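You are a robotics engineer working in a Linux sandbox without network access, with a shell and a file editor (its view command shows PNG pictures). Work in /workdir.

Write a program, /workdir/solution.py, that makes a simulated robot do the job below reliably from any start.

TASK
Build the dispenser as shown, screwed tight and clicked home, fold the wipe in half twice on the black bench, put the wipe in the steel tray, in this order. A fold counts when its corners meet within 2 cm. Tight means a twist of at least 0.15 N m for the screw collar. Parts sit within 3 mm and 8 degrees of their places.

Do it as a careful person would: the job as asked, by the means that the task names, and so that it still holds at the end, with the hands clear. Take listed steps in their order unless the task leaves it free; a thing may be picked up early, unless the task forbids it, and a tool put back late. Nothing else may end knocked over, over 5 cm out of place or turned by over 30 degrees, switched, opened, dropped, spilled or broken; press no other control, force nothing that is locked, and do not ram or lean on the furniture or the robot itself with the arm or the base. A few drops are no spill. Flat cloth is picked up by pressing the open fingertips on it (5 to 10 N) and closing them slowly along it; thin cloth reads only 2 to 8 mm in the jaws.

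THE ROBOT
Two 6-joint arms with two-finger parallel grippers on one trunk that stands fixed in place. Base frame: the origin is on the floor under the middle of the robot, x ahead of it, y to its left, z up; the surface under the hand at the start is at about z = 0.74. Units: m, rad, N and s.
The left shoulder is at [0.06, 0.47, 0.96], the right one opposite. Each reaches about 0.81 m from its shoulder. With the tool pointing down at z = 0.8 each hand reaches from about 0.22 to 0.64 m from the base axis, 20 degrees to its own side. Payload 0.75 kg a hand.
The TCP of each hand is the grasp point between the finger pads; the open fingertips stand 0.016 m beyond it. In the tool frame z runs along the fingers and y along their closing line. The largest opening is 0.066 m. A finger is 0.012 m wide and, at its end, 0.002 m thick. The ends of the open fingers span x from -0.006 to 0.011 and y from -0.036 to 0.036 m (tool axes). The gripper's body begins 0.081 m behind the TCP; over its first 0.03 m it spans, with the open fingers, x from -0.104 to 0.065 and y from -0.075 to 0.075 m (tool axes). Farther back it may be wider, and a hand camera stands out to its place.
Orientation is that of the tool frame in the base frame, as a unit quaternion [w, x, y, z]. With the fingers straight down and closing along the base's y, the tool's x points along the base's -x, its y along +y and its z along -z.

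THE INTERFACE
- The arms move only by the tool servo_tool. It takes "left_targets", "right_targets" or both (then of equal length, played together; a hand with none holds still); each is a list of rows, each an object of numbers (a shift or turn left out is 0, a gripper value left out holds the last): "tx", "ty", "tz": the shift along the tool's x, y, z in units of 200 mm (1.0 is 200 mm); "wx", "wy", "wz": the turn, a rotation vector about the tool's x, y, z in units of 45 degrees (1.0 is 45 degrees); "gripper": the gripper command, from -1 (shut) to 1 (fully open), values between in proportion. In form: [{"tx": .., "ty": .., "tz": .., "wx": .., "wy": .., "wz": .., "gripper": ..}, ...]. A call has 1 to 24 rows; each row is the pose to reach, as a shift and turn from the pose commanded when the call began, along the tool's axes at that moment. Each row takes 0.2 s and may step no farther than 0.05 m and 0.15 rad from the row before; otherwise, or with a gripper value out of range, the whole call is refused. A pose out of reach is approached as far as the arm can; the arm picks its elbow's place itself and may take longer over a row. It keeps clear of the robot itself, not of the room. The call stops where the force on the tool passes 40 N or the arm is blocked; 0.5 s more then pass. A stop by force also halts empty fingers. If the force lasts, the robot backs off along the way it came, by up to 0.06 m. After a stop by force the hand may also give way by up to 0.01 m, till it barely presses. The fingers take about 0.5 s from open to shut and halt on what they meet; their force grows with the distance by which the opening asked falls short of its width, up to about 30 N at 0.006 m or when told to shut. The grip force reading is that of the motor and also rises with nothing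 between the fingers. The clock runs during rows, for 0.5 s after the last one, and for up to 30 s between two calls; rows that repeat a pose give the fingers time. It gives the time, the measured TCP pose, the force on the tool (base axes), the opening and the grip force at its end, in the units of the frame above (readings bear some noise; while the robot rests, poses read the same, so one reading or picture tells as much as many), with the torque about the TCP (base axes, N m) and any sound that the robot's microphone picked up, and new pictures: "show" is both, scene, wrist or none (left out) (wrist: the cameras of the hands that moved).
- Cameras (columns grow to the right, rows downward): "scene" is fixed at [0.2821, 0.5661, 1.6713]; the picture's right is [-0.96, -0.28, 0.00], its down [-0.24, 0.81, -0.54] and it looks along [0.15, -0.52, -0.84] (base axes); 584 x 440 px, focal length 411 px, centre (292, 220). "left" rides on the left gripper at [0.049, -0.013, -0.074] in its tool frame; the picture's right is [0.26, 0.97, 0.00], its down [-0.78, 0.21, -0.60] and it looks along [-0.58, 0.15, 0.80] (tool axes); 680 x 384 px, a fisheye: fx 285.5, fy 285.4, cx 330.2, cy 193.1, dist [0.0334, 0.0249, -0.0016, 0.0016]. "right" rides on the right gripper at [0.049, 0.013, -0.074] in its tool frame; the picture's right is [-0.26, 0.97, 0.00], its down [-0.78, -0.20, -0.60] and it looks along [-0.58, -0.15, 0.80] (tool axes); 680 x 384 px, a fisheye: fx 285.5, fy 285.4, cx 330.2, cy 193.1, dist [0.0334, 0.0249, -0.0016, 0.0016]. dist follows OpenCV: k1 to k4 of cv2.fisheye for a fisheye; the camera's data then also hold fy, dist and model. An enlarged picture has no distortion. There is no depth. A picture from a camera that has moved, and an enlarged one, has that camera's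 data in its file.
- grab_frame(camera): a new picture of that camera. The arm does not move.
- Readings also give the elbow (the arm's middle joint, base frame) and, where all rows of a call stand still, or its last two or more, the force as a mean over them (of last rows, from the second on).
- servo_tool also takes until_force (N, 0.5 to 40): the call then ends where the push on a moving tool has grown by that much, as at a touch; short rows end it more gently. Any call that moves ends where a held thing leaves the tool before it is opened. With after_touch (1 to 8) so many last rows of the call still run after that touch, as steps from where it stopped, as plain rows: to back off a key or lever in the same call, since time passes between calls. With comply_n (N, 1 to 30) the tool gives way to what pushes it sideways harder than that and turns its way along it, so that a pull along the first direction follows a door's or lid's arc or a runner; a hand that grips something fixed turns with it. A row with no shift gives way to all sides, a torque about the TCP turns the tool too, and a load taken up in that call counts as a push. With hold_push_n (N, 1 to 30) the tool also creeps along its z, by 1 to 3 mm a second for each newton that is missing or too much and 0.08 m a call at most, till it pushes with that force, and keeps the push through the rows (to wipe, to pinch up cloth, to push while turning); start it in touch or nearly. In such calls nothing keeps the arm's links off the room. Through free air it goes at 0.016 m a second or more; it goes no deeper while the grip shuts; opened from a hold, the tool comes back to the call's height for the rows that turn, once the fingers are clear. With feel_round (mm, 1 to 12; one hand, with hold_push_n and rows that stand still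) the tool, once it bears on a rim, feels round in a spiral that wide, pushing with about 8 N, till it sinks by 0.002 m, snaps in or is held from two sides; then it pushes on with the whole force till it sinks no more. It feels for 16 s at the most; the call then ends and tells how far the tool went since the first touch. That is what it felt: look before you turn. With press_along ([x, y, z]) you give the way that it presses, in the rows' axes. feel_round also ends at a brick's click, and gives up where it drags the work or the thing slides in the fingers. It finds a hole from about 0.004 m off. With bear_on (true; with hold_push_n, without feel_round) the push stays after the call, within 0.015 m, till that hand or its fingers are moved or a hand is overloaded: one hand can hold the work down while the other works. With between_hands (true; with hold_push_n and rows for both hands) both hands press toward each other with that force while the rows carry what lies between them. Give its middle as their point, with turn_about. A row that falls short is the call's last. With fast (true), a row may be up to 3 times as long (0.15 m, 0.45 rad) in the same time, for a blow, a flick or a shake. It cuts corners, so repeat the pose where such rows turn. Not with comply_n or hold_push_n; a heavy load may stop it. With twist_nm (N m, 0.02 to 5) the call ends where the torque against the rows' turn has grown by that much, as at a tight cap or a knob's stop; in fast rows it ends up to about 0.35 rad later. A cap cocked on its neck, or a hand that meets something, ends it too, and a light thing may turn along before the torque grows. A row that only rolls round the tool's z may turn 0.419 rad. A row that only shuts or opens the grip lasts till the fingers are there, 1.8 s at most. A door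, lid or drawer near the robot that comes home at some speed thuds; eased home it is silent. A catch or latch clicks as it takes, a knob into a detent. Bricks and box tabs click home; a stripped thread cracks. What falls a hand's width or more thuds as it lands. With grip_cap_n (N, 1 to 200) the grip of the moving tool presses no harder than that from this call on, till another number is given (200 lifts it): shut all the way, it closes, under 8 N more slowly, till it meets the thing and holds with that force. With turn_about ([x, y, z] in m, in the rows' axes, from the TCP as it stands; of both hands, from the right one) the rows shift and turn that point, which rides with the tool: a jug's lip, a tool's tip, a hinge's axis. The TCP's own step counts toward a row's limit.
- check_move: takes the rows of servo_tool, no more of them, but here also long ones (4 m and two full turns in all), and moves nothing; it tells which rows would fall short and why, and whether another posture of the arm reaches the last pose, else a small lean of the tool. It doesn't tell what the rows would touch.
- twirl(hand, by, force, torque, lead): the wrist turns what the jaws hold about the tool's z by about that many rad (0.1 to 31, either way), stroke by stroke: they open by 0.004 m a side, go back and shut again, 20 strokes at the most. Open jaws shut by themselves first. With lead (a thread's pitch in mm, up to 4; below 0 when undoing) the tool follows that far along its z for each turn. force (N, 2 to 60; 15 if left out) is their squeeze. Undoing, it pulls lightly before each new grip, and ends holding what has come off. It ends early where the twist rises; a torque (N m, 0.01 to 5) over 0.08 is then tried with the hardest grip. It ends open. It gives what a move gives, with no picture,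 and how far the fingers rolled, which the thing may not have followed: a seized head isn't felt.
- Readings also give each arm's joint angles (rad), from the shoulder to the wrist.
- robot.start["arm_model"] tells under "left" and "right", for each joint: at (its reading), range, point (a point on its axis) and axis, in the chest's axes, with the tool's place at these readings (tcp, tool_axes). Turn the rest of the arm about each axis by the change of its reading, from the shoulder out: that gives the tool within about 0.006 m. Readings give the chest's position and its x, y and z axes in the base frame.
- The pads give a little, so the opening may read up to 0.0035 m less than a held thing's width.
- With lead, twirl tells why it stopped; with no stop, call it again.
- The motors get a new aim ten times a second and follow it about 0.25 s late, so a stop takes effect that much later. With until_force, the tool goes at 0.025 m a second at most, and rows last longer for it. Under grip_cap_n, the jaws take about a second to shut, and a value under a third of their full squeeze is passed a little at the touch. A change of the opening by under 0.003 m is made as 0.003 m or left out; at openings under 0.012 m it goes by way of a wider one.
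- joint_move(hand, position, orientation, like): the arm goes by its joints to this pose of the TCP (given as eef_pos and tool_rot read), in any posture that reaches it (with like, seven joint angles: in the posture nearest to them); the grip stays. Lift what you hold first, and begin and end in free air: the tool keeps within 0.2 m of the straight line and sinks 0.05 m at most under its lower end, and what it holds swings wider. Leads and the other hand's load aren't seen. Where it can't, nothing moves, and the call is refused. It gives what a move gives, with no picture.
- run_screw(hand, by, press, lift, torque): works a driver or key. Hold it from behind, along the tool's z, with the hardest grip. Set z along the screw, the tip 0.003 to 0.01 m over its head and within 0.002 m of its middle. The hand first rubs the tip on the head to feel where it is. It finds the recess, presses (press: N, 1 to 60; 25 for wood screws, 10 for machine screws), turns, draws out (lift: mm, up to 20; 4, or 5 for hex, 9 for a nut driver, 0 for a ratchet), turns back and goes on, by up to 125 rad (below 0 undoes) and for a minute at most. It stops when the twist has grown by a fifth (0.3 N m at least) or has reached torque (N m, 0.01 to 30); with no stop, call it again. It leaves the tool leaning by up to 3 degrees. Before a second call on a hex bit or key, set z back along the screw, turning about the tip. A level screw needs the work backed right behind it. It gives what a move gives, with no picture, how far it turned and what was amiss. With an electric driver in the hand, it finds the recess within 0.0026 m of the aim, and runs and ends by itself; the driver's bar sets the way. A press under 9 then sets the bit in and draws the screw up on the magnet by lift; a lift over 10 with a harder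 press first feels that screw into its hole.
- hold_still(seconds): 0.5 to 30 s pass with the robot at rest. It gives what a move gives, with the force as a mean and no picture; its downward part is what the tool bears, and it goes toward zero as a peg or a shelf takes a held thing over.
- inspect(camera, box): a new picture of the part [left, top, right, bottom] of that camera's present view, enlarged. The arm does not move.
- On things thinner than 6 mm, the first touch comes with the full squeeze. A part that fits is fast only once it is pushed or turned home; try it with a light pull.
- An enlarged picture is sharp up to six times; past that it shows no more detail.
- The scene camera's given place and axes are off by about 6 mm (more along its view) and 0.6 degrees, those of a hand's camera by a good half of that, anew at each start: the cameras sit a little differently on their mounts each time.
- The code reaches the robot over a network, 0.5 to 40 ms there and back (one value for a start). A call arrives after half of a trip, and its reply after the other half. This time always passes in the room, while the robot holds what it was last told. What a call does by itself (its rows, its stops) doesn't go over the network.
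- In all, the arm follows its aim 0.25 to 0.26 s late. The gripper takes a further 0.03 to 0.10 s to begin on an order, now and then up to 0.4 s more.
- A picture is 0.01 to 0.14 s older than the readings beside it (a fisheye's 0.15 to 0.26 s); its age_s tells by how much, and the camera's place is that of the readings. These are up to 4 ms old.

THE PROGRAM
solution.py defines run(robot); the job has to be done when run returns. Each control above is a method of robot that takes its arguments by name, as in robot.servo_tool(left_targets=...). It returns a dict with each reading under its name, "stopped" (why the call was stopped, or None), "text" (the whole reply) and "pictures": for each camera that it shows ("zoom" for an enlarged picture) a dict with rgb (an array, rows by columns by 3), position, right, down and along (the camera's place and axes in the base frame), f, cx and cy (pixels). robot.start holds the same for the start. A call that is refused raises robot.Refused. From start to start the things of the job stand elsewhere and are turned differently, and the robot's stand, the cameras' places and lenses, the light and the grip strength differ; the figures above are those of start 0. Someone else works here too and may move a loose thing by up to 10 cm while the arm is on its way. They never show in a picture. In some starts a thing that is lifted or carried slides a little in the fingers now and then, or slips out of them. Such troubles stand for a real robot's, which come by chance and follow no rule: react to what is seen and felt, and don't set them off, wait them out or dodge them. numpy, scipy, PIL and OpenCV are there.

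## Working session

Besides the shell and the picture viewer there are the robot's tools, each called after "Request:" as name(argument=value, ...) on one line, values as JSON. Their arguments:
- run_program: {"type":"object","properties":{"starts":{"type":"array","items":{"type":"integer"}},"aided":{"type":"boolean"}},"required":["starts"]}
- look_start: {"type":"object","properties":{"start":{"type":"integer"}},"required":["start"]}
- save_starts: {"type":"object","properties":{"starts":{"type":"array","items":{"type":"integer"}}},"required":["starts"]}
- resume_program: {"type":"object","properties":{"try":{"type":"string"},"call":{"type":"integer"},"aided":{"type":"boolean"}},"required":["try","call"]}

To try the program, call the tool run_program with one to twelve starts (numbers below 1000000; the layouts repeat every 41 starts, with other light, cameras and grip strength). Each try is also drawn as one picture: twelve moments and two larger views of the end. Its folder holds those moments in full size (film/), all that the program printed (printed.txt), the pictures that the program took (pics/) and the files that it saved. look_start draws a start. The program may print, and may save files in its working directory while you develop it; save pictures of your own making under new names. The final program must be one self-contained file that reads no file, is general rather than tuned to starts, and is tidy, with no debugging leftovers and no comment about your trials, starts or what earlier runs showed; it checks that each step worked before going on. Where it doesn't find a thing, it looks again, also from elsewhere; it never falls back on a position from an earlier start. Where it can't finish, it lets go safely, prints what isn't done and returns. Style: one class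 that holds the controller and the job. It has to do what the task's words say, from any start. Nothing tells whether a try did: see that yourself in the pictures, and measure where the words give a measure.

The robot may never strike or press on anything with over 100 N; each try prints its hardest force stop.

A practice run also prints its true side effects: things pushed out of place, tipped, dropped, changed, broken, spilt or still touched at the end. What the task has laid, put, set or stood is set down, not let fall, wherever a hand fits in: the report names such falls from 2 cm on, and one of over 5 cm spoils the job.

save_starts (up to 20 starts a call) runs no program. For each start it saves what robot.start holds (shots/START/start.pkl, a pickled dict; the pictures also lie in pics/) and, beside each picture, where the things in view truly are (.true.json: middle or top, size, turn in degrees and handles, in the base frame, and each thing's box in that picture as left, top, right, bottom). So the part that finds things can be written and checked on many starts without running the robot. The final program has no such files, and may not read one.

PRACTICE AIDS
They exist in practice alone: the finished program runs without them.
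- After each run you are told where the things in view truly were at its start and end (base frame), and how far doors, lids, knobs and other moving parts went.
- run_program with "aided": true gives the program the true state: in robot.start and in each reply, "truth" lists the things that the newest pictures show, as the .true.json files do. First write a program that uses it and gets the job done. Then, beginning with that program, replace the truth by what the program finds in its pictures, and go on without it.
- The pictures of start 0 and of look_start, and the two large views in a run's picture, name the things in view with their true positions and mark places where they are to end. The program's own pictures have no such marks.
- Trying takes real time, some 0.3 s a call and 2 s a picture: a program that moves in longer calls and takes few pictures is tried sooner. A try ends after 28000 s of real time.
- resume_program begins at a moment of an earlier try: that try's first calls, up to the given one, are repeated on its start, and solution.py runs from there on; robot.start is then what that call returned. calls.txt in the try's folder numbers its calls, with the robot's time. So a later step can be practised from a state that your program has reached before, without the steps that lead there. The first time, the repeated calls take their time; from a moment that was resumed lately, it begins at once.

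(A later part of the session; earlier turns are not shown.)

```bash
cd /workdir && cat src/06_parts.py
```

```text
def square(z, half):
    return ring(z, 0, (half, half), count=4)


def labels(half_width, distance, heights):
    """Outlines of the bands of a label on each of four walls."""
    return [np.array([[distance, -half_width, low], [distance, half_width, low], [distance, half_width, high],
                      [distance, -half_width, high]]) / 1000 @ turn(Z * wall * np.pi / 2).T
            for wall in range(4) for low, high in zip(heights, heights[1:])]


FORMS = {
    'bottle': shape([np.vstack([lathe((0, 1.9), (2, 3.85), (67.3, 3.85), (69.3, 2.35), half=(22.2, 22.2)),
                                ring(72, 15.1)]), lathe((72, 15.1), (85, 15.2), (85.9, 14.7))],
                    [ring(85.9, 9)] + labels(20.1, 26.15, (27.6, 53.3, 59.8)), middle=43, hue=(34, 14), sides=4,
                    marks=[(square(62, 27), 1)], blur=4),
    'pump': shape([lathe((-72.4, 2.8), (-30.2, 2.8)), lathe((-30.2, 2.8), (-24.1, 7.6), (0, 7.6)),
                   lathe((0, 14.5), (2.1, 14.5)), lathe((2.1, 6.2), (33.2, 6.2), (33.7, 5.7)),
                   lathe((33.7, 3.2), (40, 3.2), (40.5, 2.7))], middle=-16, sides=1,
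                  rest=pose(Z * 0.0143, turn(Y * np.radians(80.9))),
                  marks=[(ring(7, 0, (21, 2.8), (-50, 0), 4), 1), (ring(13, 0, (13, 7.6), (-14, 0), 4), 1),
                         (ring(13, 0, (2, 14), (1, 0), 4), 1), (ring(18, 0, (16, 4), (20, 0), 4), 1)]),
    'stem': shape([lathe((33.7, 3.2), (39.3, 3.2), (40.5, 2))], [ring(40.5, 2), ring(39.3, 3.2), ring(33.7, 5.45)],
                  middle=36),
    'collar': shape([lathe((0, 20.9), (10.8, 20.9), (13.1, 20.6), (13.8, 20.3))], [ring(13.7, 20.4), ring(13.8, 7.35)],
                    middle=7, hue=(0, 16), marks=[(ring(10, 21), 1)], blur=3),
    'sleeve': shape([lathe((0, 10.5), (0.6, 11.15), (24.5, 11.15), (25.1, 10.55))],
                    [ring(25.1, 10.55), ring(25.1, 7.4), ring(24.5, 6.8)], [ring(0.6, 6.8)], mouth=(0.0245, 0.0065),
                    middle=12.5, hue=(152, 25), marks=[(ring(16, 12), 1)], blur=3),
    'dish': shape([lathe((0, 7), (8.5, 22.8), (20, 23.55))],
                  [ring(20, 23.55), ring(20, 22.2)], [ring(13.5, 17)], mouth=(0.02, 0.0217), middle=14,
                  marks=[(ring(20, 23.5), 1)]),
    'cover': shape([lathe((0, 27.2), (12.2, 27.2), (13.95, 26.45), (14.7, 24.7))], middle=7.5, hue=(214, 20),
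                   marks=[(ring(10, 27.5), 1)], blur=3),
    'nest': shape([block((-32, 32), (-46.2, 46.2), (0, 1.6)), block((-32.1, 32.1), (-32.1, 32.1), (1.6, 21.5))],
                  [square(21.5, 32.1), square(21.5, 28)], middle=15, sides=2,
                  marks=[(square(21.5, 32), 1), (ring(1.6, 0, (32, 46), count=4), 1)]),
    'stand': shape([lathe((0, 28), (4.8, 28)), lathe((4.8, 14), (78.9, 14))],
                   [ring(4.8, 28), ring(78.9, 14), ring(78.9, 9.1)], middle=40,
                   marks=[(ring(4.8, 28), 1), (ring(78.9, 14), 1), (ring(78.9, 9.1), -1)]),
    'tray': shape([lathe((0, 6), (22, 10), half=(100, 100))], [ring(22, 10, (100, 100))], middle=11, sides=4,
                  marks=[(ring(22, 10, (100, 100)), 1)], blur=4),
    'leaflet': shape([np.vstack([block((-96, 96), (-210, 210), (0,)), block((-2, 2), (-210, 210), (265,))])],
                     middle=100, sides=2, marks=[(ring(0, 0, (96, 210), count=4), 1)], blur=5),
    'wipe': shape([block((-152, 152), (-152, 152), (0, 1))], hue=(195, 30), sides=4, marks=[(square(1, 152), 1)],
                  blur=12),
    'corner': shape([], [np.array([[0, 0, 1], [22, 0, 1], [0, 0, 1], [0, 22, 1]]) / 1000], middle=1, sides=1,
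                    marks=[(np.array([[0, 0, 1], [30, 0, 1], [0, 30, 1]]) / 1000, 1.6)], blur=1.5),
}

# The hand in its tool frame; the finger is the one on the side of +y, with the jaws shut.
FINGER = [np.vstack([block((-1, 9), (0, 2), (16,)), block((-27, 20), (6, 25), (-50,))]),
          block((-28, 28), (6, 27), (-78, -47))]
PALM = [block((-22, 22), (-78, 78), (-108, -75)), block((15, 66), (-26, 26), (-97, -68)),
        block((-117, -20), (-27, 27), (-142, -94)), block((-42, 42), (-42, 42), (-250, -85))]
PAD = np.array([0.0035, 0, 0.012])       # middle of the gripping ends of the fingers
HUB = np.array([0, 0, 0.012])            # the point between them that stays put when the wrist rolls
TIP = np.array([0.004, 0, FINGERTIP])    # middle of the fingertips
FINGER_FACES, PALM_FACES = [faces(body) for body in FINGER], [faces(body) for body in PALM]
FINGER_SKIN, PALM_SKIN = [np.vstack([surface_points(body, 0.014) for body in bodies]) for bodies in (FINGER, PALM)]
ROBOT_STAND = surface_points(block((120, 185), (-620, 620), (740, 835)), 0.02)

# Where a part may be gripped: height on its axis and width there. It is fitted with the first of these grips.
GRIPS = {'bottle': [(0.078, 0.029)], 'pump': [(0.019, 0.012), (-0.014, 0.0145), (-0.040, 0.005)],
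         'collar': [(0.007, 0.040)], 'sleeve': [(0.014, 0.021)], 'dish': [(0.014, 0.046)], 'cover': [(0.007, 0.053)]}

# The dispenser from the bottom up. A part is aimed at onto, to within play, and ends seat above that one's origin. So
# far above the seat it clears the work (clear) and may catch on an edge (rim). A push fit is pressed at its floor.
STEPS = {
    'bottle': Record(onto='nest', play=0.003, seat=0.004, clear=0.0175, rim=0.0175, floor=None),
    'pump': Record(onto='bottle', play=0.006, seat=0.086, clear=0.0725, rim=0.0725, floor=None),
    'collar': Record(onto='stem', play=0.0018, seat=-0.003, clear=0.0435, rim=0.025, floor=None),
    'sleeve': Record(onto='stem', play=0.0016, seat=0.005, clear=0.0355, rim=0.0287, floor=None),
    'dish': Record(onto='stem', play=0.0015, seat=0.0337, clear=0.0068, rim=0.0068, floor=0.0135),
    'cover': Record(onto='dish', play=0.002, seat=0.0137, clear=0.0063, rim=0.0063, floor=0.0147),
}
AWKWARD = 5.0                   # a part whose grasp costs more than this is first moved to a better spot
LEAD = 0.003 / (2 * np.pi)      # how far the collar sinks for each radian
COLLAR_HOME = -0.009            # its height over the pump's origin when it is right down
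NEST_SETBACK = 0.207            # how far behind the bench's front edge the nest is bolted down
SIDE = 0.303                    # of the open wipe
HALVED = np.array([[0, 1, 0], [0, -1, 0], [1, -1, 0], [1, 1, 0]]) * [0.145, SIDE / 2, 0]
LEANS = np.array([(x, y, 0) for x in np.arange(-8, 9) * 0.15 for y in np.arange(-8, 9) * 0.15 if np.hypot(x, y) < 1.25])
TILTS = Rotation.from_rotvec(np.cross(LEANS, Z)).as_matrix()
TWISTS = np.arange(-3, 4) * 0.25
CELL = 0.005                    # of the map of the room over the bench
MAP_ORIGIN, MAP_SIZE = np.array([0.05, -0.65, BENCH]), np.array([180, 260, 70])
# Points on the hand, the room that each needs, and how far it moves along y as the jaws open.
HAND_PROBES = np.array([(*point, 0.018, 0) for body in PALM for point in surface_points(body, 0.026)]
                       + [(*point * [1, side, 1], 0.004, side / 2) for body in FINGER for point in surface_points(body, 0.02)
                          for side in (1, -1)])

# How a hand handles a corner of the wipe. Each leg of its way has stops, a speed and the number of hands that then look
# at their targets. A stop is given from the target: the fingertips' place (along the wipe's side, across toward the other
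# hand, up), how far the corner should have swivelled and turned over since it was pinched, and how much that matters.
FIRST_FOLD = Record(gap=0.13, opening=0.058, bite=0.0135, give=0.009, firm=0.00135, lean=0, slack=0.018, exit=(0, 0, 0.045), legs={
    'hang': ([(-0.038, 0.016, 0.325, 0.8, 0, 1)], 0.02, 0),
    'land': ([(0.152, 0.016, 0.125, 0.8, 0, 1)], 0.044, 0),
    'return': ([(0.12, 0.016, 0.1, 0.6, 0, 1), (0.078, 0.016, 0.066, 0.4, 0, 1)], 0.02, 2),
    'approach': ([(0.044, 0.016, 0.043, 0.1, 0, 1), (0.02, 0.016, 0.027, 0, 0, 2)], 0.012, 2),
    'lay': ([(0.0135, 0.016, 0.012, 0, 0, 2)], 0.012, 0)})
SECOND_FOLD = Record(gap=0.053, opening=OPENING, bite=0.018, give=0, firm=0.00165, lean=0.5, slack=0.024, exit=(-0.02, -0.02, 0.04), legs={
    'haul': ([(0.251, 0.021, 0.115, 0, 1, 2)], 0.02, 0),
    'return': ([(0.226, 0.021, 0.095, 0, 1, 2), (0.18, 0.021, 0.09, 0, 1.4, 2)], 0.02, 1),
    'lay': ([(0.1, 0.022, 0.064, 0, 2.2, 2), (0.067, 0.025, 0.04, 0, 3, 2), (0.0405, 0.026, 0.015, 0, 3, 2)], 0.012, 0)})
TRAY_LAYING = Record(gap=np.inf, opening=OPENING, bite=0.012, give=0.01, firm=0.001, lean=0, slack=0.024, exit=(0, 0, 0.05), legs={
    'lift': ([(0.19, 0.19, 0.045, 0, 0, 1)], 0.014, 0),
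    'lay': ([(0.11, 0.11, 0.045, 0, 0, 1), (0.05, 0.05, 0.03, 0, 0, 1), (0.015, 0.015, 0.014, 0, 0, 2)], 0.014, 0)})
HAULS = 0.135, 0.085            # how far the halved wipe may be drawn back as its end is turned over
SLIDING = 15.0                  # what it costs to slide the halved wipe elsewhere
REACH = 0.76                    # no corner farther from a shoulder, over the bench, can be handled
```

```bash
cd /workdir && sed -n 238,315p src/70_wipe.py
```

```text
            sources = sorted(end, key=lambda i: -outline[i, 1])
            targets = [i ^ 1 for i in sources]
            after = outline + unit(outline[sources[0]] - outline[targets[0]]) * haul
            after[sources] += 0.43 * (after[targets] - after[sources])
            room, bound = self.spare_room(after), min(limit, best.cost)
            if room > 0.008:
                plan = self.plan_routes(outline, after, sources, targets, SECOND_FOLD, bound)
                after[sources] = after[targets] + unit(after[sources] - after[targets]) * SIDE / 2
                result = after[sorted(targets) + end[::-1]]
                cost = plan.cost + 0.02 / room
                cost += self.plan_laying(result + Y * 0.025, bound - cost).cost
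                if cost < bound:
                    best = Record(cost=cost, work=self.fold_again, routes=plan.routes[::1 if sources == end else -1], result=result)
        return best

    def rate_sites(self):
        """Note the places that have room for the halved wipe, and what the second fold costs at and round each."""
        outlines = [apply(pose((x, y, BENCH), turn(Z * yaw)), HALVED)
                    for x, y, yaw in np.mgrid[0.22:0.62:0.02, -0.28:0.2:0.02, -np.pi:np.pi:np.pi / 12].reshape(3, -1).T]
        outlines.sort(key=lambda outline: norm(outline.mean(0)[:2] - [0.45, 0]))
        sites = [Record(outline=outline, room=room) for outline in outlines if (room := self.spare_room(outline)) > 0.015][:900]
        costs = np.array([self.plan_second_fold(site.outline, 60).cost for site in sites])
        ends = np.array([site.outline[:2].ravel() for site in sites])
        for site, cost, end in zip(sites, costs, ends):
            site.cost = cost + 40 / (1 + np.sum(costs[norm(ends - end) < 0.065] < np.inf))
        self.sites = sorted(sites, key=lambda site: site.cost)

    def plan_slide(self, outline, limit):
        """How one hand can slide the halved wipe to a place where it can be folded again."""
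        best, start, options = Record(cost=np.inf), self.halved_pose(outline), []
        for site in takewhile(lambda site: site.cost + SLIDING < limit, self.sites):
            change = offset(start, self.halved_pose(site.outline), HALVED.mean(0))
            length = 40 * norm(change[:3]) + 12 * abs(change[5])
            if length > 0.8:
                options.append((site.cost + 0.04 / site.room + SLIDING + length, change, site))
        for cost, change, site in sorted(options, key=lambda option: option[0])[:12]:
            shares = np.linspace(0, 1, int(max(norm(change[:3]) / 0.04, abs(change[5]) / 0.3)) + 2)
            poses = [shifted(turned(start, change[3:] * share, outline.mean(0)), change[:3] * share) for share in shares]
            if cost > min(limit, best.cost) or any(self.spare_room(apply(T, HALVED)) < 0.004 for T in poses[1:]):
                continue
            ahead = change[:3] @ start[:3, :3]
            spot = HALVED.mean(0) + ahead / (norm(ahead) + 0.1 * abs(change[5]) + 0.001) * [0.03, 0.08, 0]
            for arm, yaw in product(self.arms, np.arange(-4, 5) * np.pi / 2 + azimuth(start[:, 0])):
                total, stances = cost + 2 * np.sin(yaw - azimuth(start[:, 0])) ** 2, []
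                for T, share in zip(poses, shares):
                    if total < min(limit, best.cost):
                        stances.append(self.pressing(arm, T, [spot], yaw + change[5] * share))
                        total += stances[-1].cost
                if total < min(limit, best.cost):
                    best = Record(cost=total, work=self.slide, routes=stances, result=site.outline)
        return best

    def plan_first_fold(self, outline, limit):
        """How to lift the open wipe by one side, lay half of it down and bring that side back onto the other."""
        best = Record(cost=np.inf)
        for site, i in product(self.sites, range(4)):
            way, bound = 1 if outline[i - 1, 1] > outline[i, 1] else -1, min(limit, best.cost) - 0.04 / site.room
            if abs(wrap(azimuth(site.outline[1] - site.outline[0]) - azimuth(outline[i] - outline[i - 1]))) < 1.3:
                plan = self.plan_routes(outline, site.outline, [(i - 1) % 4, i][::way], [0, 1][::way], FIRST_FOLD,
                                        bound - min(site.cost, self.sites[0].cost + SLIDING))
                cost = plan.cost + min(site.cost, self.plan_slide(site.outline, min(site.cost, bound - plan.cost)).cost)
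                if cost < bound:
                    best = Record(cost=cost + 0.04 / site.room, work=self.fold_once, routes=plan.routes, result=site.outline)
        return best

    # ------------------------------------------------------------------ handling the wipe

    @staticmethod
    def displaced(stance, shift):
        return Record(**{**vars(stance), 'point': stance.point + shift})

    def hover(self, stance, opening):
        self.travel(stance.arm, self.tiptoe(stance.point + Z * 0.035, stance.yaw, stance.lean), opening)

    def make_way(self, stance):
        """Take the other hand away if it is near where this one is to work."""
        other = self.arms[stance.arm is self.left]
        if norm(self.tool(other)[:3, 3] - stance.point) < 0.3:
```

```bash
cd /workdir && cat src/60_build.py
```

```text
    # ------------------------------------------------------------------ close looks

    def hiders(self, arm, name, tool):
        """What may hide a thing from the hand at this pose; the parts on which it is stacked don't."""
        middle = apply(self.places[name].pose, self.places[name].form.middle)
        gaps = {other: middle - apply(place.pose, place.form.middle) for other, place in self.places.items()}
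        below = [other for other, gap in gaps.items() if norm(gap[:2]) < 0.012 and gap[2] > 0 and other != 'nest']
        return self.others(name, *below) + ([(arm.held.form, tool @ arm.held.pose)] if arm.held else [])

    def sight(self, arm, name, reach=0.012):
        """Take an enlarged look at a thing; gives its pose as seen from here, or None if it isn't at its place."""
        place = self.places[name]
        view = self.look(arm, apply(place.pose, place.form.corners))
        others = self.hiders(arm, name, self.tool(arm))
        start = self.search(view, place.form, [place.pose], reach, others)
        spread = np.minimum(np.hypot(place.spread, [0, 0, 0.001, 0.003, 0.003, 0]), [0.01] * 3 + [0.1] * 3)
        fit = self.fit([view], place.form, place.pose, spread, start, others=others)
        self.trace('sight ' + name, view, place.form, fit, place.pose, others)  # dev
        if fit.support < 0.45:
            return None
        seen = inverse(view.pose) @ fit.pose
        if norm(offset(place.pose, fit.pose, place.form.middle)[:3]) > 0.004:
            place = self.renew_place(name, fit.pose)
        self.note_sighting(view, place, fit.pose, 0.1 * fit.firmness, 0.1 * fit.pull)
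        self.recalibrate([view], (6, 3))
        return view.pose @ seen

    def renew_place(self, name, T=None):
        """A thing has been stirred or moved, so that earlier sightings no longer tell where it is."""
        place = self.places[name]
        T = place.pose if T is None else T
        return self.set_place(name, shifted(T, Z * (place.guess - T)[2, 3]), place.form, place.spread)

    def viewpoint(self, arm, name, poses):
        """The tool pose from which most of a thing is seen from near by, past the fingers and what they hold."""
        place, cloud = self.places[name], self.obstacles()

        def merit(T):
            views = [self.imagine(arm, shifted(T, 0.004 * heading(side))) for side in (0, 2.1, 4.2)]
            others = self.hiders(arm, name, T)
            count = min(len(self.edges(view, place.form, place.pose, others, count=40).points) for view in views)
            return (np.log(count + 1) - 3 * norm(apply(place.pose, place.form.middle) - T[:3, 3])
                    - 200 * max(0, 0.010 - self.clearance(arm, T, arm.width, cloud, arm.held))
                    - 10 * max(0, self.strain(arm, T) - 0.9))

        return max(poses, key=merit)

    def visit(self, arm, name, rotation):
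        """Go and look at a thing, with the tool's axes as given."""
        place = self.places[name]
        top = apply(place.pose, place.form.middle)
        top[2] = apply(place.pose, place.form.corners)[:, 2].max()
        spots = [(x, y, z) for z in (0.045, 0.08, 0.12) for y in (-0.004, -0.035) for x in (0.002, 0.022)]
        if arm.width < OPENING - 0.004:
            self.jaws(arm, OPENING)
        self.travel(arm, self.viewpoint(arm, name, [pose(top - rotation @ spot, rotation) for spot in spots]))
        return self.sight(arm, name)

    def check_held(self, arm):
        """Measure how the part sits in the fingers; tells whether it could be made out."""
        held = arm.held
        view = self.look(arm, apply(self.tool(arm) @ held.pose, held.form.corners))
        tool = self.tool(arm, view.q)
        guess, pivot = tool @ held.pose, apply(tool, PAD)
        best = Record(support=0.45, pose=None)
        for spin in (0, -0.1, 0.1, -0.2, 0.2, -0.3, 0.3) if held.form.sides > 1 else (0,):
            for tilt in (0, -0.2, 0.2, -0.4, 0.4):
                if best.support < 0.8:
                    spun = turned(guess, guess[:3, 2] * spin)
                    tries = [turned(spun, tool[:3, 1] * (tilt + more), pivot) for more in (0, -0.07, 0.07)]
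                    start = self.search(view, held.form, tries, 0.01)
                    fit = self.fit([view], held.form, guess, (0.004, 0.002, 0.004, 0.05, 0.15, 0.1), start, tool[:3, :3])
                    best = max(best, fit, key=lambda each: each.support)
        self.trace('held ' + held.name, view, held.form, fit if best.pose is None else best, guess)  # dev
        if best.pose is not None:
            held.pose = inverse(tool) @ best.pose
        return best.pose is not None

    # ------------------------------------------------------------------ things gone astray

    def lose(self, name, reason, last=None):
        """Give up a thing's place and with it the present attempt."""
        place = self.places.pop(name, None)
        self.missing[name] = place.pose[:3, 3] if last is None else last
        raise Mishap(f'the {name} {reason}')

    def check_grip(self, arm, reply):
        """End the attempt if the held part has left the fingers."""
        if arm.held and (arm.width < arm.held.span - 0.004 or 'left the tool' in str(reply['stopped'])):
            name, last = arm.held.name, self.tool(arm)[:3, 3]
            self.probe(name, 'slipped')  # dev
            self.let_go(arm, arm.held.opening)
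            self.lose(name, 'slipped out of the fingers', last)

    def find(self, name):
        """Look for a thing round the spot where it was last, then over all that side of the bench."""
        arm, views = self.left, []
        if name in self.missing:
            way = (self.missing[name] - arm.shoulder)[:2]
            spot = arm.shoulder[:2] + unit(way) * np.clip(norm(way) - 0.02, 0.3, 0.54)
            lean = np.clip((norm(way) - 0.42) * 2.2, 0.1, 0.6)
            views = self.tour(arm, [(*spot + 0.05 * side * heading(azimuth(way) + np.pi / 2)[:2], 0.9,
                                     azimuth(way) + 0.8 * side, lean, azimuth(way)) for side in (-1, 0, 1)])
            if self.locate(name, views, (self.missing[name], 0.14)):
                return
        if not self.locate(name, views + self.tour(arm, STATIONS['left']), PARTS_AREA):
            raise Mishap(f'the {name} is nowhere to be seen')

    def persist(self, step, *arguments, attempts=6):
        """Try a step till it works."""
        for attempt in range(1, attempts + 1):
            try:
                return step(*arguments)
            except Mishap as mishap:
                self.note('MISHAP', mishap)  # dev
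                if attempt == attempts:
                    raise Unfinished(mishap) from None
                print(f'Trying again: {mishap}.')

    # ------------------------------------------------------------------ handling parts

    def rise(self, arm, height):
        self.move(arm, shifted(self.tool(arm), Z * height), speed=0.015, free=False)

    def lower(self, arm, goal, heights):
        """Sink through these heights over a pose; gives the height reached, or that at which the hand is held up."""
        for height in heights:
            self.move(arm, shifted(goal, Z * height), speed=0.006, free=False, steady=True)
            reached = offset(goal, self.tool(arm), PAD)[2]
            self.note('lower', height, offset(goal, self.tool(arm), PAD)[:3], arm.force[2])  # dev
            if reached > height + 0.005:
                break
        return reached

    def pick(self, arm, name, plan):
        """Take a part off the bench by the planned grasp."""
        source, point = self.places[name].pose, plan.point
        self.note('plan', name, plan.cost, plan.pitch, self.joints(arm, plan.start), self.joints(arm, plan.end))  # dev
        seen = self.visit(arm, name, plan.start[:3, :3])
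        if seen is None:
            self.lose(name, 'has been moved')
        shift = offset(source, seen, point)[:3]
        if norm(shift) > 0.007:
            raise Mishap(f'the {name} has been moved')
        goal = self.off_bench(shifted(turned(plan.start, swing(source[:3, 2], seen[:3, 2]), apply(source, point)), shift),
                              plan.opening)
        self.travel(arm, shifted(goal, Z * 0.028), plan.opening)
        if self.lower(arm, goal, (0.012, 0)) < 0.005:
            self.settle(arm, goal, PAD, 0.0018)
            self.jaws(arm, 0, grip_cap_n=200)
        self.note('gripped', arm.width, offset(goal, self.tool(arm), PAD))  # dev
        if abs(arm.width - plan.span) > 0.0035:
            self.let_go(arm, plan.opening)
            self.lose(name, 'was not between the fingers')
        arm.held = Record(name=name, form=self.places.pop(name).form, pose=inverse(self.tool(arm)) @ seen,
                          span=plan.span, opening=plan.opening, source=goal)
        arm.held.pose[1, 3] -= apply(arm.held.pose, point)[1]
        self.rise(arm, 0.03 + STEPS[name].clear * (seen[2, 3] > BENCH + 0.06))

    def let_go(self, arm, opening):
        """Stop pushing, open the jaws and draw the hand clear."""
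        arm.held = None
        self.ease(arm)
        self.jaws(arm, opening)
        self.rise(arm, 0.035)

    def free_spots(self, arm, name):
        """The two roomiest spots, within easy reach, on the part of the bench where the parts stood."""
        grid = np.mgrid[0.25:0.7:0.02, -0.1:0.7:0.02].reshape(2, -1).T
        grid = grid[(np.c_[grid, np.ones(len(grid))] @ self.ground.T).max(1) < -0.01]
        corners = np.array([self.places[f'corner {i}'].pose[:3, 3] for i in range(4)])
        cloud = np.vstack([self.obstacles(name), resample(corners, 0.02)[0]])
        room = np.minimum(cKDTree(cloud[:, :2]).query(grid)[0], 0.12)
        merit = room - 0.25 * np.abs(norm(grid - arm.shoulder[:2]) - 0.42)
        first = grid[merit.argmax()]
        second = grid[(merit - (norm(grid - first) < 0.08)).argmax()]
        return [np.r_[first, BENCH], np.r_[second, BENCH]]

    def resting_poses(self, name, spot, yaws):
        """Poses in which a part lies on a spot of the bench, with room round it."""
        form, near = FORMS[name], cKDTree(self.obstacles(name)[:, :2])
        centred = shifted(form.rest, -apply(form.rest, form.middle) * [1, 1, 0])
        poses = [pose(spot, turn(Z * yaw)) @ centred @ pose(rotation=turn(Z * roll))
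                 for yaw in yaws for roll in ((0, np.pi) if name == 'pump' else (0,))]
        return [T for T in poses if near.query(apply(T, form.skin)[:, :2])[0].min() > 0.02]

    def set_down(self, arm, goal):
        """Put the held part on the bench with the tool at about this pose."""
        held = arm.held
        self.travel(arm, shifted(goal, Z * 0.03))
        self.check_held(arm)
        goal = shifted(goal, Z * (BENCH - apply(goal @ held.pose, held.form.corners)[:, 2].min()))
        self.lower(arm, self.off_bench(goal, arm.width), (0.01, -0.001))
        part = self.tool(arm) @ held.pose
        self.let_go(arm, held.opening)
        yaw = azimuth(part[:, 2 if held.name == 'pump' else 0])
        self.set_place(held.name, pose([*part[:2, 3], BENCH], turn(Z * yaw)) @ held.form.rest)

    def put_aside(self, arm):
        """Set the held part down where there is room."""
        held, cloud = arm.held, self.obstacles()
        poses = [target @ inverse(held.pose) for spot in self.free_spots(arm, held.name)
                 for target in self.resting_poses(held.name, spot, np.arange(12) * np.pi / 6)] + [held.source]
        self.set_down(arm, min(poses, key=lambda T: min(self.effort(arm, self.off_bench(T, held.opening), held.opening, cloud, 0.04), 50)
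                               + norm((T - held.source)[:3, 3])))

    def shift_part(self, arm, name, limit):
        """Move a part to where it is easier to take, if the grasp then costs less than the limit; tells whether it has."""
        yaws = np.arange(12) * np.pi / 6
        stops = [self.resting_poses(name, spot, group) for spot in self.free_spots(arm, name)
                 for group in (yaws[:, None] if name == 'pump' else [yaws])]
        onward = [(plan.cost, targets) for targets in stops if targets and (plan := self.plan_fitting(arm, name, targets[0]))]
        limit = min([limit] + [cost + 0.6 for cost, _ in onward])
        targets = [target for cost, group in onward if cost < limit for target in group]
        plans = [self.plan_transfer(arm, name, grip, self.places[name].pose, targets, 0.04, 0) for grip in GRIPS[name]]
        plan = min(filter(None, plans), key=lambda plan: plan.cost + 20 * norm(plan.point), default=None)
        if plan:
            self.pick(arm, name, plan)
            self.set_down(arm, plan.end)
        return plan is not None

    # ------------------------------------------------------------------ the dispenser

    def level(self, name):
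        """Height of a part's origin when it has been put in its place."""
        if name == 'nest':
            return BENCH
        step = STEPS['pump' if name == 'stem' else name]
        return self.level(step.onto) + step.seat

    def seats(self, name):
        """The poses in which a part may end."""
        nest = self.places['nest'].pose
        turns = azimuth(nest[:, 0]) + np.linspace(0, 2 * np.pi, 4 if name == 'bottle' else 24, endpoint=False)
        return [pose([*nest[:2, 3], self.level(name)], turn(Z * angle)) for angle in turns]

    def plan_fitting(self, arm, name, source=None):
        source = self.places[name].pose if source is None else source
        return self.plan_transfer(arm, name, GRIPS[name][0], source, self.seats(name), STEPS[name].clear + 0.016, 1.5)

    def awkward_parts(self, arm):
        """The parts that will be hard or impossible to get at when their turn has come, each with its cost."""
        present, costs = dict(self.places), {}
        for name in STEPS:
            plan = self.plan_fitting(arm, name)
            costs[name] = plan.cost if plan else np.inf
            self.set_place(name, self.seats(name)[0])
        self.places = present
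        return {name: cost for name, cost in costs.items() if cost > AWKWARD}

    def lay_out(self):
        """Make sure of all the parts, and fetch forward those that the dispenser would stand in the way of."""
        for name in ('nest', *STEPS):
            if name not in self.places:
                self.find(name)
        for _ in STEPS:
            if not any(self.shift_part(self.left, name, cost - 2) for name, cost in self.awkward_parts(self.left).items()):
                break

    def tool_for(self, arm, rotation, origin, yaw=None):
        """The tool pose, with axes near these, that holds the part upright at this place."""
        part = rotation @ arm.held.pose[:3, :3]
        part = turn(swing(part[:, 2], Z)) @ part
        if yaw is not None:
            part = turn(Z * wrap(yaw - azimuth(part[:, 0]), np.pi / 2)) @ part
        return pose(origin, part) @ inverse(arm.held.pose)

    def line_up(self, arm, rotation):
        """Look at the work and at the held part from close by; gives the tool pose that seats the part, or None."""
        name = arm.held.name
        step, place = STEPS[name], self.places[STEPS[name].onto]
        yaw = azimuth(place.pose[:, 0]) if name == 'bottle' else None
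        above = self.tool_for(arm, rotation, place.pose[:3, 3] + Z * (step.seat + step.clear + 0.016), yaw)
        asides = [Z * 0] + [far * heading(side) for far in (0.018, 0.032, 0.05) for side in np.arange(8) * np.pi / 4]
        self.travel(arm, self.viewpoint(arm, step.onto, [shifted(above, aside) for aside in asides]))
        base = self.sight(arm, step.onto, 0.008)
        base = place.pose if base is None else base
        if not self.check_held(arm):
            return None
        top = apply(base, Z * place.form.corners[:, 2].max())
        return self.tool_for(arm, rotation, np.r_[top[:2], base[2, 3] + step.seat], yaw)

    def enter(self, arm, goal):
        """Ease the held part past the edge on which it may catch; tells whether it has got past."""
        step = STEPS[arm.held.name]
        nose = apply(arm.held.pose, Z * arm.held.form.corners[:, 2].min())
        slant = self.slant(arm, apply(goal, nose) + Z * step.rim)
        ready = shifted(goal, Z * step.rim - slant * 0.004)
        self.move(arm, ready, speed=0.008, relax=True)
        self.settle(arm, ready, nose, step.play / 3)
        self.before = offset(ready, self.tool(arm), nose)[:3]  # dev
        for _ in range(3):
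            depth = step.rim - offset(goal, self.tool(arm), nose)[2]
            if depth < 0.004:
                self.nudge(arm, nose, slant * max(0.0045 - depth, 0.003))
        depth = step.rim - offset(goal, self.tool(arm), nose)[2]
        self.after = offset(shifted(goal, Z * step.rim + slant * depth), self.tool(arm), nose)[:3], depth  # dev
        self.note('entered', depth * 1000, self.before + slant * self.before[2], self.after[0], arm.force[2])  # dev
        if depth > 0.0025 and step.floor:
            return self.check_held(arm) and (self.tool(arm) @ arm.held.pose)[2, 2] > np.cos(0.07)
        return depth > 0.0025

    def insert(self, arm, rotation):
        """Bring the held part down onto its seat, lifting it and lining it up anew if it catches."""
        name = arm.held.name
        step = STEPS[name]
        for attempt in range(14):
            goal = self.line_up(arm, turn(Z * 0.13 * np.sin(2 * attempt)) @ rotation)
            if goal is None:
                break
            goal = shifted(goal, heading(2.4 * attempt) * 0.0005 * np.sqrt(max(0, attempt - 2)))
            above = shifted(goal, Z * (step.clear + 0.014))
            self.travel(arm, above)
            if self.enter(arm, goal) and self.lower(arm, goal, np.arange(-0.002, step.rim - 0.008, 0.015)[::-1]) < 0.0045:
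                return goal
            self.probe(name, 'caught')  # dev
            self.move(arm, above, speed=0.008, free=False)
            self.stir()
        self.put_aside(arm)
        raise Mishap(f'the {name} would not go on')

    def stir(self):
        """The bottle is loose in the nest: after a touch, all that is built may stand a little differently."""
        for name in self.built:
            self.renew_place('stem' if name == 'pump' else name)

    def push_home(self, arm, name, goal):
        """Press a push fit till it snaps: first in the grip, then with the fingertips on its middle."""
        held, rotation = arm.held, goal[:3, :3]
        for force in (10, 17):
            if 'snap' not in self.sounds:
                self.press(arm, held.pose[:3, 3], force)
                self.note('press', force, offset(goal, self.tool(arm), PAD), arm.force)  # dev
                self.probe(name, 'pressed')  # dev
        top = apply(self.tool(arm) @ held.pose, Z * STEPS[name].floor)
        self.let_go(arm, held.opening)
        if 'snap' not in self.sounds:
            self.jaws(arm, 0)
            touch = pose(top - rotation @ TIP, rotation)
            self.move(arm, shifted(touch, Z * 0.012), speed=0.01, relax=True)
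            self.settle(arm, shifted(touch, Z * 0.012), TIP, 0.001)
            self.lower(arm, touch, (0.003, -0.003))
            for force in (18, 25, 31):
                if 'snap' not in self.sounds:
                    self.press(arm, TIP, force)
                    self.note('press top', force, offset(touch, self.tool(arm), TIP), arm.force)  # dev
                    self.probe(name, 'pressed')  # dev
            self.ease(arm)
            self.rise(arm, 0.03)

    def fit_part(self, name):
        """Put the next part in its place and see that it is there."""
        arm, step = self.left, STEPS[name]
        for needed in (step.onto, name):
            if needed not in self.places:
                self.find(needed)
        for last_chance in (False, True):
            plan = self.plan_fitting(arm, name)
            if last_chance or (plan and plan.cost < AWKWARD) or not self.shift_part(arm, name, plan.cost - 2 if plan else np.inf):
                break
        if not plan:
            self.lose(name, "can't be reached where it is")
        self.pick(arm, name, plan)
        self.sounds = ''
        goal = self.insert(arm, plan.end[:3, :3])
        part = self.tool(arm) @ arm.held.pose
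        if step.floor:
            self.push_home(arm, name, goal)
        else:
            self.let_go(arm, plan.opening)
        self.stir()
        height = self.level(name)
        self.set_place(name, pose([*part[:2, 3], height], turn(Z * azimuth(part[:, 0]))), spread=(1, 1, 0.004, 0.05, 0.05, 1))
        seen = self.check_fitted(arm, name)
        self.probe(name, 'done')  # dev
        if step.floor:
            if 'snap' not in self.sounds:
                raise Mishap(f'the {name} has not snapped home')
        elif seen is None:
            self.lose(name, 'has not stayed in its place')
        elif seen[2, 3] > height + 0.005 or seen[2, 2] < np.cos(0.13):
            raise Mishap(f'the {name} is not right down')
        part = self.places.pop(name).pose
        self.set_place('stem' if name == 'pump' else name, pose([*part[:2, 3], height], turn(Z * azimuth(part[:, 0]))),
                       spread=(1, 1, 0.002 if name == 'collar' else 0.0005, 0.006, 0.006, 1))
        self.built.append(name)

    def check_fitted(self, arm, name):
        """Look at a part that has been put in its place, from other sides too if it doesn't show; gives its pose or None."""
        way, roll = (self.places[name].pose[:3, 3] - arm.shoulder)[:2], np.clip(arm.q[5], -2.3, 2.3)
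        for back in (0, 0.7, 1.4):
            yaw, lean = azimuth(way) - roll + back * np.sign(roll), np.clip((norm(way) - 0.42) * 2.4, -0.3, 0.6)
            seen = self.visit(arm, name, downward(yaw, lean, azimuth(way)))
            if seen is not None:
                break
        return seen

    def plan_stroke(self, arm):
        """The longest stroke round the collar that the arm has room for: its first tool axes and its angle."""
        centre, cloud = self.places['collar'].pose[:3, 3] + Z * 0.0055, self.obstacles('collar', 'bottle')
        first, best = azimuth(centre - arm.shoulder) + 2.7, (0.0, None)
        for pitch in (0, 0.2, 0.35, 0.5, 0.65):
            rotations = [turn(Z * (first - 0.1 * i)) @ downward(0, pitch) for i in range(55)]
            poses = [pose(centre - R @ HUB, R) for R in rotations]
            usable = [max(self.strain(arm, T), self.strain(arm, shifted(T, Z * 0.03)) - 0.2) < 0.75
                      and self.clearance(arm, T, OPENING, cloud) > 0.004 for T in poses]
            for run, in ndimage.find_objects(ndimage.label(usable)[0]):
                angle = 0.1 * (run.stop - run.start - 1)
                if angle > 1.15 * best[0]:
                    best = (angle, rotations[run.start])
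        if best[0] < 0.3:
            raise Unfinished('the arm has no room to turn the collar')
        return best

    def stroke(self, arm, angle, rotation):
        """Turn the collar on with a light grip and, where it stops, tighten it; tells whether it is tight."""
        seen = self.visit(arm, 'collar', rotation)
        centre = (self.places['collar'].pose if seen is None else seen)[:3, 3] + Z * 0.0055
        goal = pose(centre - rotation @ HUB, rotation)
        self.travel(arm, shifted(goal, Z * 0.025))
        self.move(arm, goal, 0.056, speed=0.01, relax=True)
        self.settle(arm, goal, HUB, 0.001)
        self.jaws(arm, 0, grip_cap_n=12)
        if abs(arm.width - GRIPS['collar'][0][1]) > 0.004:
            self.let_go(arm, 0.056)
            raise Mishap('the collar was not between the fingers')
        start, load = self.tool(arm), self.loading(arm, HUB, force=3)
        angles = np.linspace(0, angle, int(angle / 0.1) + 2)[1:]
        path = [self.joints(arm, shifted(turned(goal, -Z * a, centre), -Z * LEAD * a)) + load for a in angles]
        reply = self.drive([(arm, path, None)], free=False, steady=rotation[2, 2] < -0.999, twist_nm=0.18)
        done = wrap(-turn_vector(self.tool(arm)[:3, :3] @ start[:3, :3].T)[2] - 2.8) + 2.8
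        self.note('turn', angle, rotation[2, 2], done, offset(goal, self.tool(arm), HUB)[:3], arm.force, arm.torque[2])  # dev
        self.probe('collar', 'turn')  # dev
        tight = False
        if reply['stopped']:
            self.jaws(arm, 0, grip_cap_n=200)
            for _ in range(10):
                if not tight:
                    self.press(arm, HUB, 3, twist=0.55)
                    self.note('tighten', offset(goal, self.tool(arm), HUB), arm.force, arm.torque[2])  # dev
                    tight = arm.torque[2] > 0.42
            self.probe('collar', 'tight')  # dev
        self.let_go(arm, 0.056)
        place = self.places['collar']
        place.guess[2, 3] = max(place.guess[2, 3] - LEAD * done, self.level('pump') + COLLAR_HOME)
        self.stir()
        return tight

    def screw_collar(self):
        """Screw the collar down stroke by stroke, and see that it is tight only once it is right down."""
        arm = self.left
        angle, rotation = self.plan_stroke(arm)
        if not any(self.stroke(arm, angle, rotation) for _ in range(int(16 / angle) + 2)):
            raise Mishap('the collar does not get tight')
        seen = self.check_fitted(arm, 'collar')
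        self.probe('collar', 'screwed')  # dev
        if seen is None or seen[2, 3] > self.level('pump') + COLLAR_HOME + 0.0035:
            raise Mishap('the collar has jammed before it was down')

    def build_dispenser(self):
        self.persist(self.lay_out)
        for name in STEPS:
            self.persist(self.fit_part, name)
            if name == 'collar':
                self.persist(self.screw_collar, attempts=3)
            self.save(name)  # dev

    def note(self, *words): pass  # dev
    def trace(self, *words): pass  # dev
    def probe(self, *words): pass  # dev
```

```bash
cd /workdir && cat src/80_job.py src/90_run.py src/10_class.py src/20_arm.py; diff tmp/06_parts_036.py src/06_parts.py
```

```text
    # ------------------------------------------------------------------ the job

    def fold_twice(self):
        self.stand_back()
        self.outlines = [np.array([[*self.places[f'corner {i}'].pose[:2, 3], BENCH] for i in range(4)])]
        self.persist(self.find_tray, attempts=2)
        self.rate_sites()
        self.persist(self.fold_wipe, attempts=3)

    def withdraw(self):
        """Set down what the hands still hold and take them away."""
        try:
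            if self.left.held:
                self.put_aside(self.left)
        except Mishap as mishap:
            print(f'While letting go, {mishap}.')
        self.stand_back()

    def work(self):
        steps = [('look over the bench', self.survey), ('build the dispenser', self.build_dispenser),
                 ('fold the wipe twice', self.fold_twice),
                 ('put the wipe in the tray', lambda: self.persist(self.lay_in_tray, attempts=3))]
        try:
            while steps:
                steps[0][1]()
                print(f'Done: {steps.pop(0)[0]}.')
        except (Unfinished, self.robot.Refused) as trouble:
            print(f"Not done: {', '.join(name for name, _ in steps)}, because {trouble}.")
        self.withdraw()


def run(robot):
    DispenserJob(robot).work()


# What may be wrong with an arm's readings, as standard deviations: joint zeros, place of the shoulder,
# place and turn of the camera on the hand.
ARM_ERRORS = np.array([0.012, 0.008, 0.008, 0.05, 0.04, 0.055] + [0.007] * 3 + [0.004] * 3 + [0.006] * 3)
STIFFNESS = np.array([43, 265, 227, 10, 37, 10.4])     # of the joints, N m per rad


class Unfinished(Exception):
    """A step of the job can't be done."""


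class Mishap(Exception):
    """Something has gone wrong that another attempt may put right."""


class DispenserJob:
    """The controller and the job."""

    def __init__(self, robot):
        self.robot = robot
        self.left, self.right = self.arms = [self.describe_arm(name) for name in ('left', 'right')]
        self.places = {}        # where each thing that isn't in a hand stands
        self.sightings = []     # what the cameras have seen of these places
        self.missing = {}       # where things that have gone astray were last
        self.built = []         # the parts that are in their places
        self.ground = None      # outline of the part of the bench where they stood
        self.room = None        # map of the free room over the bench
        self.sites = []         # where the halved wipe may lie
        self.outlines = []      # corners of the wipe: as it is supposed to lie and, during a step, as it lay before
        self.sounds = ''        # what the microphone has picked up during the present step

    @staticmethod
    def given_pose(picture):
        axes = np.array([picture['right'], picture['down'], picture['along']]).T
        return pose(picture['position'], Rotation.from_matrix(axes).as_matrix())

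    # ------------------------------------------------------------------ kinematics

    def describe_arm(self, name):
        """Geometry, friction estimate and calibration of one arm."""
        start = self.robot.start
        model = start['arm_model'][name]
        used = [0, 1, 3, 4, 5, 6]
        at = np.array(model['at'])[used]
        axes = np.array(model['axis'])[used]
        _, shoulder, elbow, _, wrist, _ = np.array(model['point'])[used]
        upper, fore, hand = elbow - shoulder, wrist - elbow, np.array(model['tcp']) - wrist
        arm = Record(
            name=name, shoulder=shoulder + start['chest position'], lengths=norm([upper, fore, hand]),
            crook=np.arctan2(upper[:2] @ unit((wrist - shoulder)[:2]), upper[2]) - at[1],
            signs=np.sign([axes[0, 2], 1, 1, axes[3] @ fore, 1, axes[5] @ hand]),
            limits=np.array(model['range'])[used],
            sag=np.array([0, -0.009, -0.004, 0, 0, 0]),                     # middle of each joint's dead band
            play=np.array([0.0065, 0.012, 0.009, 0.003, 0.0025, 0.0055]),   # half of its width
            unsure=False,                                                   # the robot has changed its own aim
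            errors=np.zeros(len(ARM_ERRORS)), held=None, rested=True,
            balance=self.white_balance(start['pictures'][name]['rgb']))
        self.note_readings(arm, start)
        arm.command = arm.q + arm.sag
        arm.mount = inverse(self.forward(arm, arm.q)) @ self.given_pose(start['pictures'][name])
        arm.lens = self.make_view(arm, start['pictures'][name])
        return arm

    @staticmethod
    def forward(arm, q):
        """Tool pose at these joint angles."""
        upper, fore, hand = arm.lengths
        a, b = q[1] + arm.crook, q[1] + q[2]
        waist = turn(Z * q[0])
        R = waist @ turn(Y * b) @ turn(Z * q[3]) @ turn(Y * q[4]) @ turn(Z * q[5])
        wrist = waist @ [upper * np.sin(a) + fore * np.sin(b), 0, upper * np.cos(a) + fore * np.cos(b)]
        return pose(arm.shoulder + wrist + hand * R[:, 2], R)

    @staticmethod
    def backward(arm, T):
        """Joint angles (elbow up, wrist bent down) for tool poses; the arm is stretched if they are too far."""
        upper, fore, hand = arm.lengths
        wrist = T[..., :3, 3] - hand * T[..., :3, 2] - arm.shoulder
        reach = np.minimum(norm(wrist), upper + fore - 1e-6)
        waist, zenith = azimuth(wrist), np.arctan2(norm(wrist[..., :2]), wrist[..., 2])
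        a = zenith - np.arccos((upper ** 2 + reach ** 2 - fore ** 2) / (2 * upper * reach))
        b = zenith + np.arccos((fore ** 2 + reach ** 2 - upper ** 2) / (2 * fore * reach))
        c, s = np.cos(waist), np.sin(waist)
        axes = [[c * np.cos(b), s * np.cos(b), -np.sin(b)], [-s, c, 0 * b], [c * np.sin(b), s * np.sin(b), np.cos(b)]]
        W = np.einsum('ij...,...jk->ik...', axes, T[..., :3, :3])
        return np.array([waist, a - arm.crook, b - a + arm.crook, np.arctan2(W[1, 2], W[0, 2]),
                         np.arccos(np.clip(W[2, 2], -1, 1)), np.arctan2(W[2, 1], -W[2, 0])]).T

    def tool(self, arm, q=None, errors=None):
        """Where the tool truly is at these (or the present) joint readings."""
        q = arm.q if q is None else q
        errors = arm.errors if errors is None else errors
        return shifted(self.forward(arm, q + errors[:6]), errors[6:9])

    def joints(self, arm, T):
        """The joint readings at which the tool truly has this pose."""
        return self.backward(arm, shifted(T, -arm.errors[6:9])) - arm.errors[:6]

    def strain(self, arm, T):
        """How awkward poses are for the arm: 0 is easy, 1 or more is not to be used."""
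        q = self.joints(arm, T)
        bend = q[..., 2] - arm.crook
        room = np.minimum(q - arm.limits[:, 0], arm.limits[:, 1] - q)[..., [0, 1, 3, 4, 5]].min(-1)
        return np.max([(0.85 - bend) / 0.4, (bend - 2.2) / 0.35, (0.7 - q[..., 4]) / 0.52, (0.4 - room) / 0.33], 0, initial=0)

    # ------------------------------------------------------------------ motion

    def note_readings(self, arm, reply):
        w, x, y, z = reply[arm.name + '_tool_rot']
        arm.q = self.backward(arm, pose(reply[arm.name + '_eef_pos'], Rotation.from_quat([x, y, z, w]).as_matrix()))
        arm.posture = list(reply[arm.name + '_joint angles'])
        arm.width = reply[arm.name + '_grip_width']
        arm.force = np.array(reply.get(arm.name + '_mean force', reply[arm.name + '_contact_force']))
        arm.torque = np.array(reply[arm.name + '_ft_torque'])

    def call(self, control, **arguments):
        """Use one of the robot's controls and note what it reads afterwards."""
        reply = getattr(self.robot, control)(**arguments)
        self.sounds += str(reply.get('heard') or '')
        for arm in self.arms:
            self.note_readings(arm, reply)
        return reply

    def drive(self, moves, free=True, relax=False, steady=False, **options):
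        """Play joint paths of equal length, given as (arm, joint rows, openings or None).

        Each joint is aimed past its target by its dead band; with steady, the way of the whole path counts for
        that. In free air what is left over teaches the band. With relax the aim ends in the middle of the band,
        where the joint doesn't creep.
        """
        plans, pushes = [], []
        for arm, path, openings in moves:
            way = np.vstack([arm.q, path])
            index, span = np.arange(1, len(way)), len(way) if steady else 2
            ahead = way[np.minimum(index + span, len(path))] - way[np.maximum(index - span - 1, 0)]
            push = np.clip(ahead / 0.0015, -1, 1) ** 3
            aims = way[1:] + arm.sag + arm.play * push
            plans.append((arm, np.vstack([aims, aims[-1], way[-1] + arm.sag]) if relax else aims, openings))
            pushes.append(push[-1])
        reply = self.play(plans, **options)
        for (arm, path, _), push in zip(moves, pushes):
            if free and not arm.unsure:
                miss = np.clip(path[-1] - arm.q, -0.015, 0.015) * (np.abs(push) > 0.9)
                arm.sag += miss * [0.4, 0.4, 0.4, 0.3, 0.2, 0.3]
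                arm.play = np.clip(arm.play + 0.08 * miss * push, 0.001, 0.02)
        return reply

    def play(self, plans, **options):
        """Send the motors these aims, given as (arm, joint rows, openings or None); steps that are too long are split."""
        arms, aims, done = [arm for arm, _, _ in plans], np.stack([aims for _, aims, _ in plans], axis=1), 0
        while done < len(aims):
            origins, rows = [inverse(self.forward(arm, arm.command)) for arm in arms], np.zeros((len(arms), 6))
            targets = {arm.name + '_targets': [] for arm in arms}
            for _ in range(24):
                commands, before = np.array([arm.command for arm in arms]), rows
                for share in 0.5 ** np.arange(12):
                    between = commands + share * (aims[done] - commands)
                    rows = np.array([offset(pose(), origin @ self.forward(arm, q)) for arm, origin, q in zip(arms, origins, between)])
                    if np.all(norm((rows - before).reshape(-1, 2, 3)) < (0.0495, 0.148)):
                        break
                for (arm, _, openings), arm.command, row in zip(plans, between, rows / np.repeat([0.2, np.pi / 4], 3)):
                    grip = {} if openings is None else {'gripper': self.grip_value(np.take(openings, done, mode='clip'))}
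                    targets[arm.name + '_targets'].append(dict(zip(ROW_KEYS, row.tolist()), **grip))
                done += share == 1
                if done == len(aims):
                    break
            reply = self.call('servo_tool', **targets, **options)
            for arm in arms:
                arm.rested = False
                if reply['stopped'] or 'out of reach' in reply['text']:
                    arm.command, arm.unsure = arm.q + arm.sag, True
            if reply['stopped']:
                break
        for arm in arms:
            self.check_grip(arm, reply)
        return reply

    @staticmethod
    def grip_value(opening):
        return float(np.clip(2 * opening / OPENING - 1, -1, 1))

    def anchor(self, arm):
        """In free air, give the motors an aim that is known again."""
        if arm.unsure:
            aim = arm.q + arm.sag
            T = self.forward(arm, aim)
            x, y, z, w = Rotation.from_matrix(T[:3, :3]).as_quat().tolist()
            self.call('joint_move', hand=arm.name, position=T[:3, 3].tolist(), orientation=[w, x, y, z], like=arm.posture)
            self.note('anchor', aim - arm.sag - arm.q)  # dev
            arm.command, arm.unsure, arm.rested = aim, False, False

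    def line(self, arm, goal, start=None, speed=0.034, rows=None):
        """Joint rows along the straight line to a pose, easing off at the end; speed is the longest step."""
        start = self.tool(arm) if start is None else start
        first, last = self.joints(arm, start), self.joints(arm, goal)

        def between(s):
            return pose(start[:3, 3] + s * (goal - start)[:3, 3], self.tool(arm, first + s * (last - first))[:3, :3])

        shares = np.linspace(0, 1, 13)
        poses = [between(s) for s in shares]
        effort = np.cumsum([0] + [max(norm((b - a)[:3, 3]) / speed, angle_between(a, b) / 0.105, 1e-6)
                                  for a, b in zip(poses, poses[1:])])
        steps = self.eased(rows or effort[-1]) * effort[-1]
        return np.array([self.joints(arm, between(s)) for s in np.interp(steps, effort, shares)])

    @staticmethod
    def eased(length):
        """Fractions of a way that is so many full steps long, with short first and last steps."""
        steps = np.r_[0.6, np.ones(max(0, int(np.ceil(length - 1.4)))), 0.6, 0.2]
        return np.cumsum(steps) / steps.sum()

    def move(self, arm, goal, opening=None, speed=0.034, **options):
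        return self.drive([(arm, self.line(arm, goal, speed=speed), opening)], **options)

    def nudge(self, arm, point, shift):
        """Shift a point of the tool a little by three joints alone; friction keeps the others just where they are."""
        here, joints = self.tool(arm), np.eye(6)[[1, 3, 4]]
        effect = np.array([offset(here, self.tool(arm, arm.q + 1e-3 * joint), point)[:3] for joint in joints]) * 1e3
        change = np.linalg.solve(effect @ effect.T + 4e-4 * np.eye(3), effect @ shift) @ joints
        shares = np.linspace(0, 1, int(norm(shift) / 0.003) + 2)[1:]
        return self.drive([(arm, arm.q + np.outer(shares, change), None)], free=False, relax=True, steady=True)

    @staticmethod
    def slant(arm, point):
        """The way that a point goes, for each unit of depth, when the shoulder alone lowers it."""
        lever = point - arm.shoulder
        return heading(azimuth(lever)) * lever[2] / norm(lever[:2]) - Z

    def settle(self, arm, goal, point, tolerance):
        """Bring a point of the tool, which is near its place, right there."""
        slant = self.slant(arm, apply(goal, point))
        for _ in range(7):
            miss = offset(self.tool(arm), goal, point)[:3]
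            aside = miss + slant * miss[2]
            self.note('settle', aside[:2], miss[2] * 1000)  # dev
            if norm(aside) < tolerance and abs(miss[2]) < 0.0018:
                break
            if norm(aside) < 0.0035:
                self.nudge(arm, point, miss if abs(miss[2]) > 0.0012 else aside)
            else:
                self.move(arm, goal, speed=0.015, relax=True)

    def jaws(self, arm, opening, **options):
        """Open or shut the jaws where the hand stands."""
        rows = [{'gripper': self.grip_value(opening)}] * 2
        return self.call('servo_tool', **{arm.name + '_targets': rows}, **options)

    def loading(self, arm, point, force=0.0, twist=0.0):
        """How far to aim each joint ahead for a point of the tool to bear straight down and to twist clockwise."""
        here = self.tool(arm)
        effect = np.array([offset(here, self.tool(arm, arm.q - nudge), point) for nudge in 1e-4 * np.eye(6)]) * 1e4
        return (force * effect[:, 2] + twist * effect[:, 5]) / STIFFNESS

    def press(self, arm, point, force, twist=0.0):
        """Load what the tool touches or holds."""
        shares = np.r_[np.linspace(0, 1, int(force / 3) + 2)[1:], 1]
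        path = arm.q + np.outer(shares, self.loading(arm, point, force, twist))
        return self.drive([(arm, path, None)], free=False, steady=True)

    def ease(self, arm):
        """Let the arm stand without pushing."""
        return self.drive([(arm, [arm.q], None)], free=False)
96c96
< FIRST_FOLD = Record(gap=0.13, opening=0.052, bite=0.012, give=0.011, lean=0, slack=0.018, exit=(0, 0, 0.045), legs={
---
> FIRST_FOLD = Record(gap=0.13, opening=0.058, bite=0.0135, give=0.009, firm=0.00135, lean=0, slack=0.018, exit=(0, 0, 0.045), legs={
101,102c101,102
<     'lay': ([(0.011, 0.016, 0.012, 0, 0, 2)], 0.012, 0)})
< SECOND_FOLD = Record(gap=0.053, opening=OPENING, bite=0.015, give=0.008, lean=0.5, slack=0.024, exit=(-0.02, -0.02, 0.04), legs={
---
>     'lay': ([(0.0135, 0.016, 0.012, 0, 0, 2)], 0.012, 0)})
> SECOND_FOLD = Record(gap=0.053, opening=OPENING, bite=0.018, give=0, firm=0.00165, lean=0.5, slack=0.024, exit=(-0.02, -0.02, 0.04), legs={
105,106c105,106
<     'lay': ([(0.1, 0.022, 0.064, 0, 2.2, 2), (0.064, 0.025, 0.04, 0, 3, 2), (0.037, 0.026, 0.015, 0, 3, 2)], 0.012, 0)})
< TRAY_LAYING = Record(gap=np.inf, opening=OPENING, bite=0.012, give=0.01, lean=0, slack=0.024, exit=(0, 0, 0.05), legs={
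---
>     'lay': ([(0.1, 0.022, 0.064, 0, 2.2, 2), (0.067, 0.025, 0.04, 0, 3, 2), (0.0405, 0.026, 0.015, 0, 3, 2)], 0.012, 0)})
> TRAY_LAYING = Record(gap=np.inf, opening=OPENING, bite=0.012, give=0.01, firm=0.001, lean=0, slack=0.024, exit=(0, 0, 0.05), legs={
110d109
< SIDE_ALLOWANCE = 0.006          # that end settles toward the open side by so much
```

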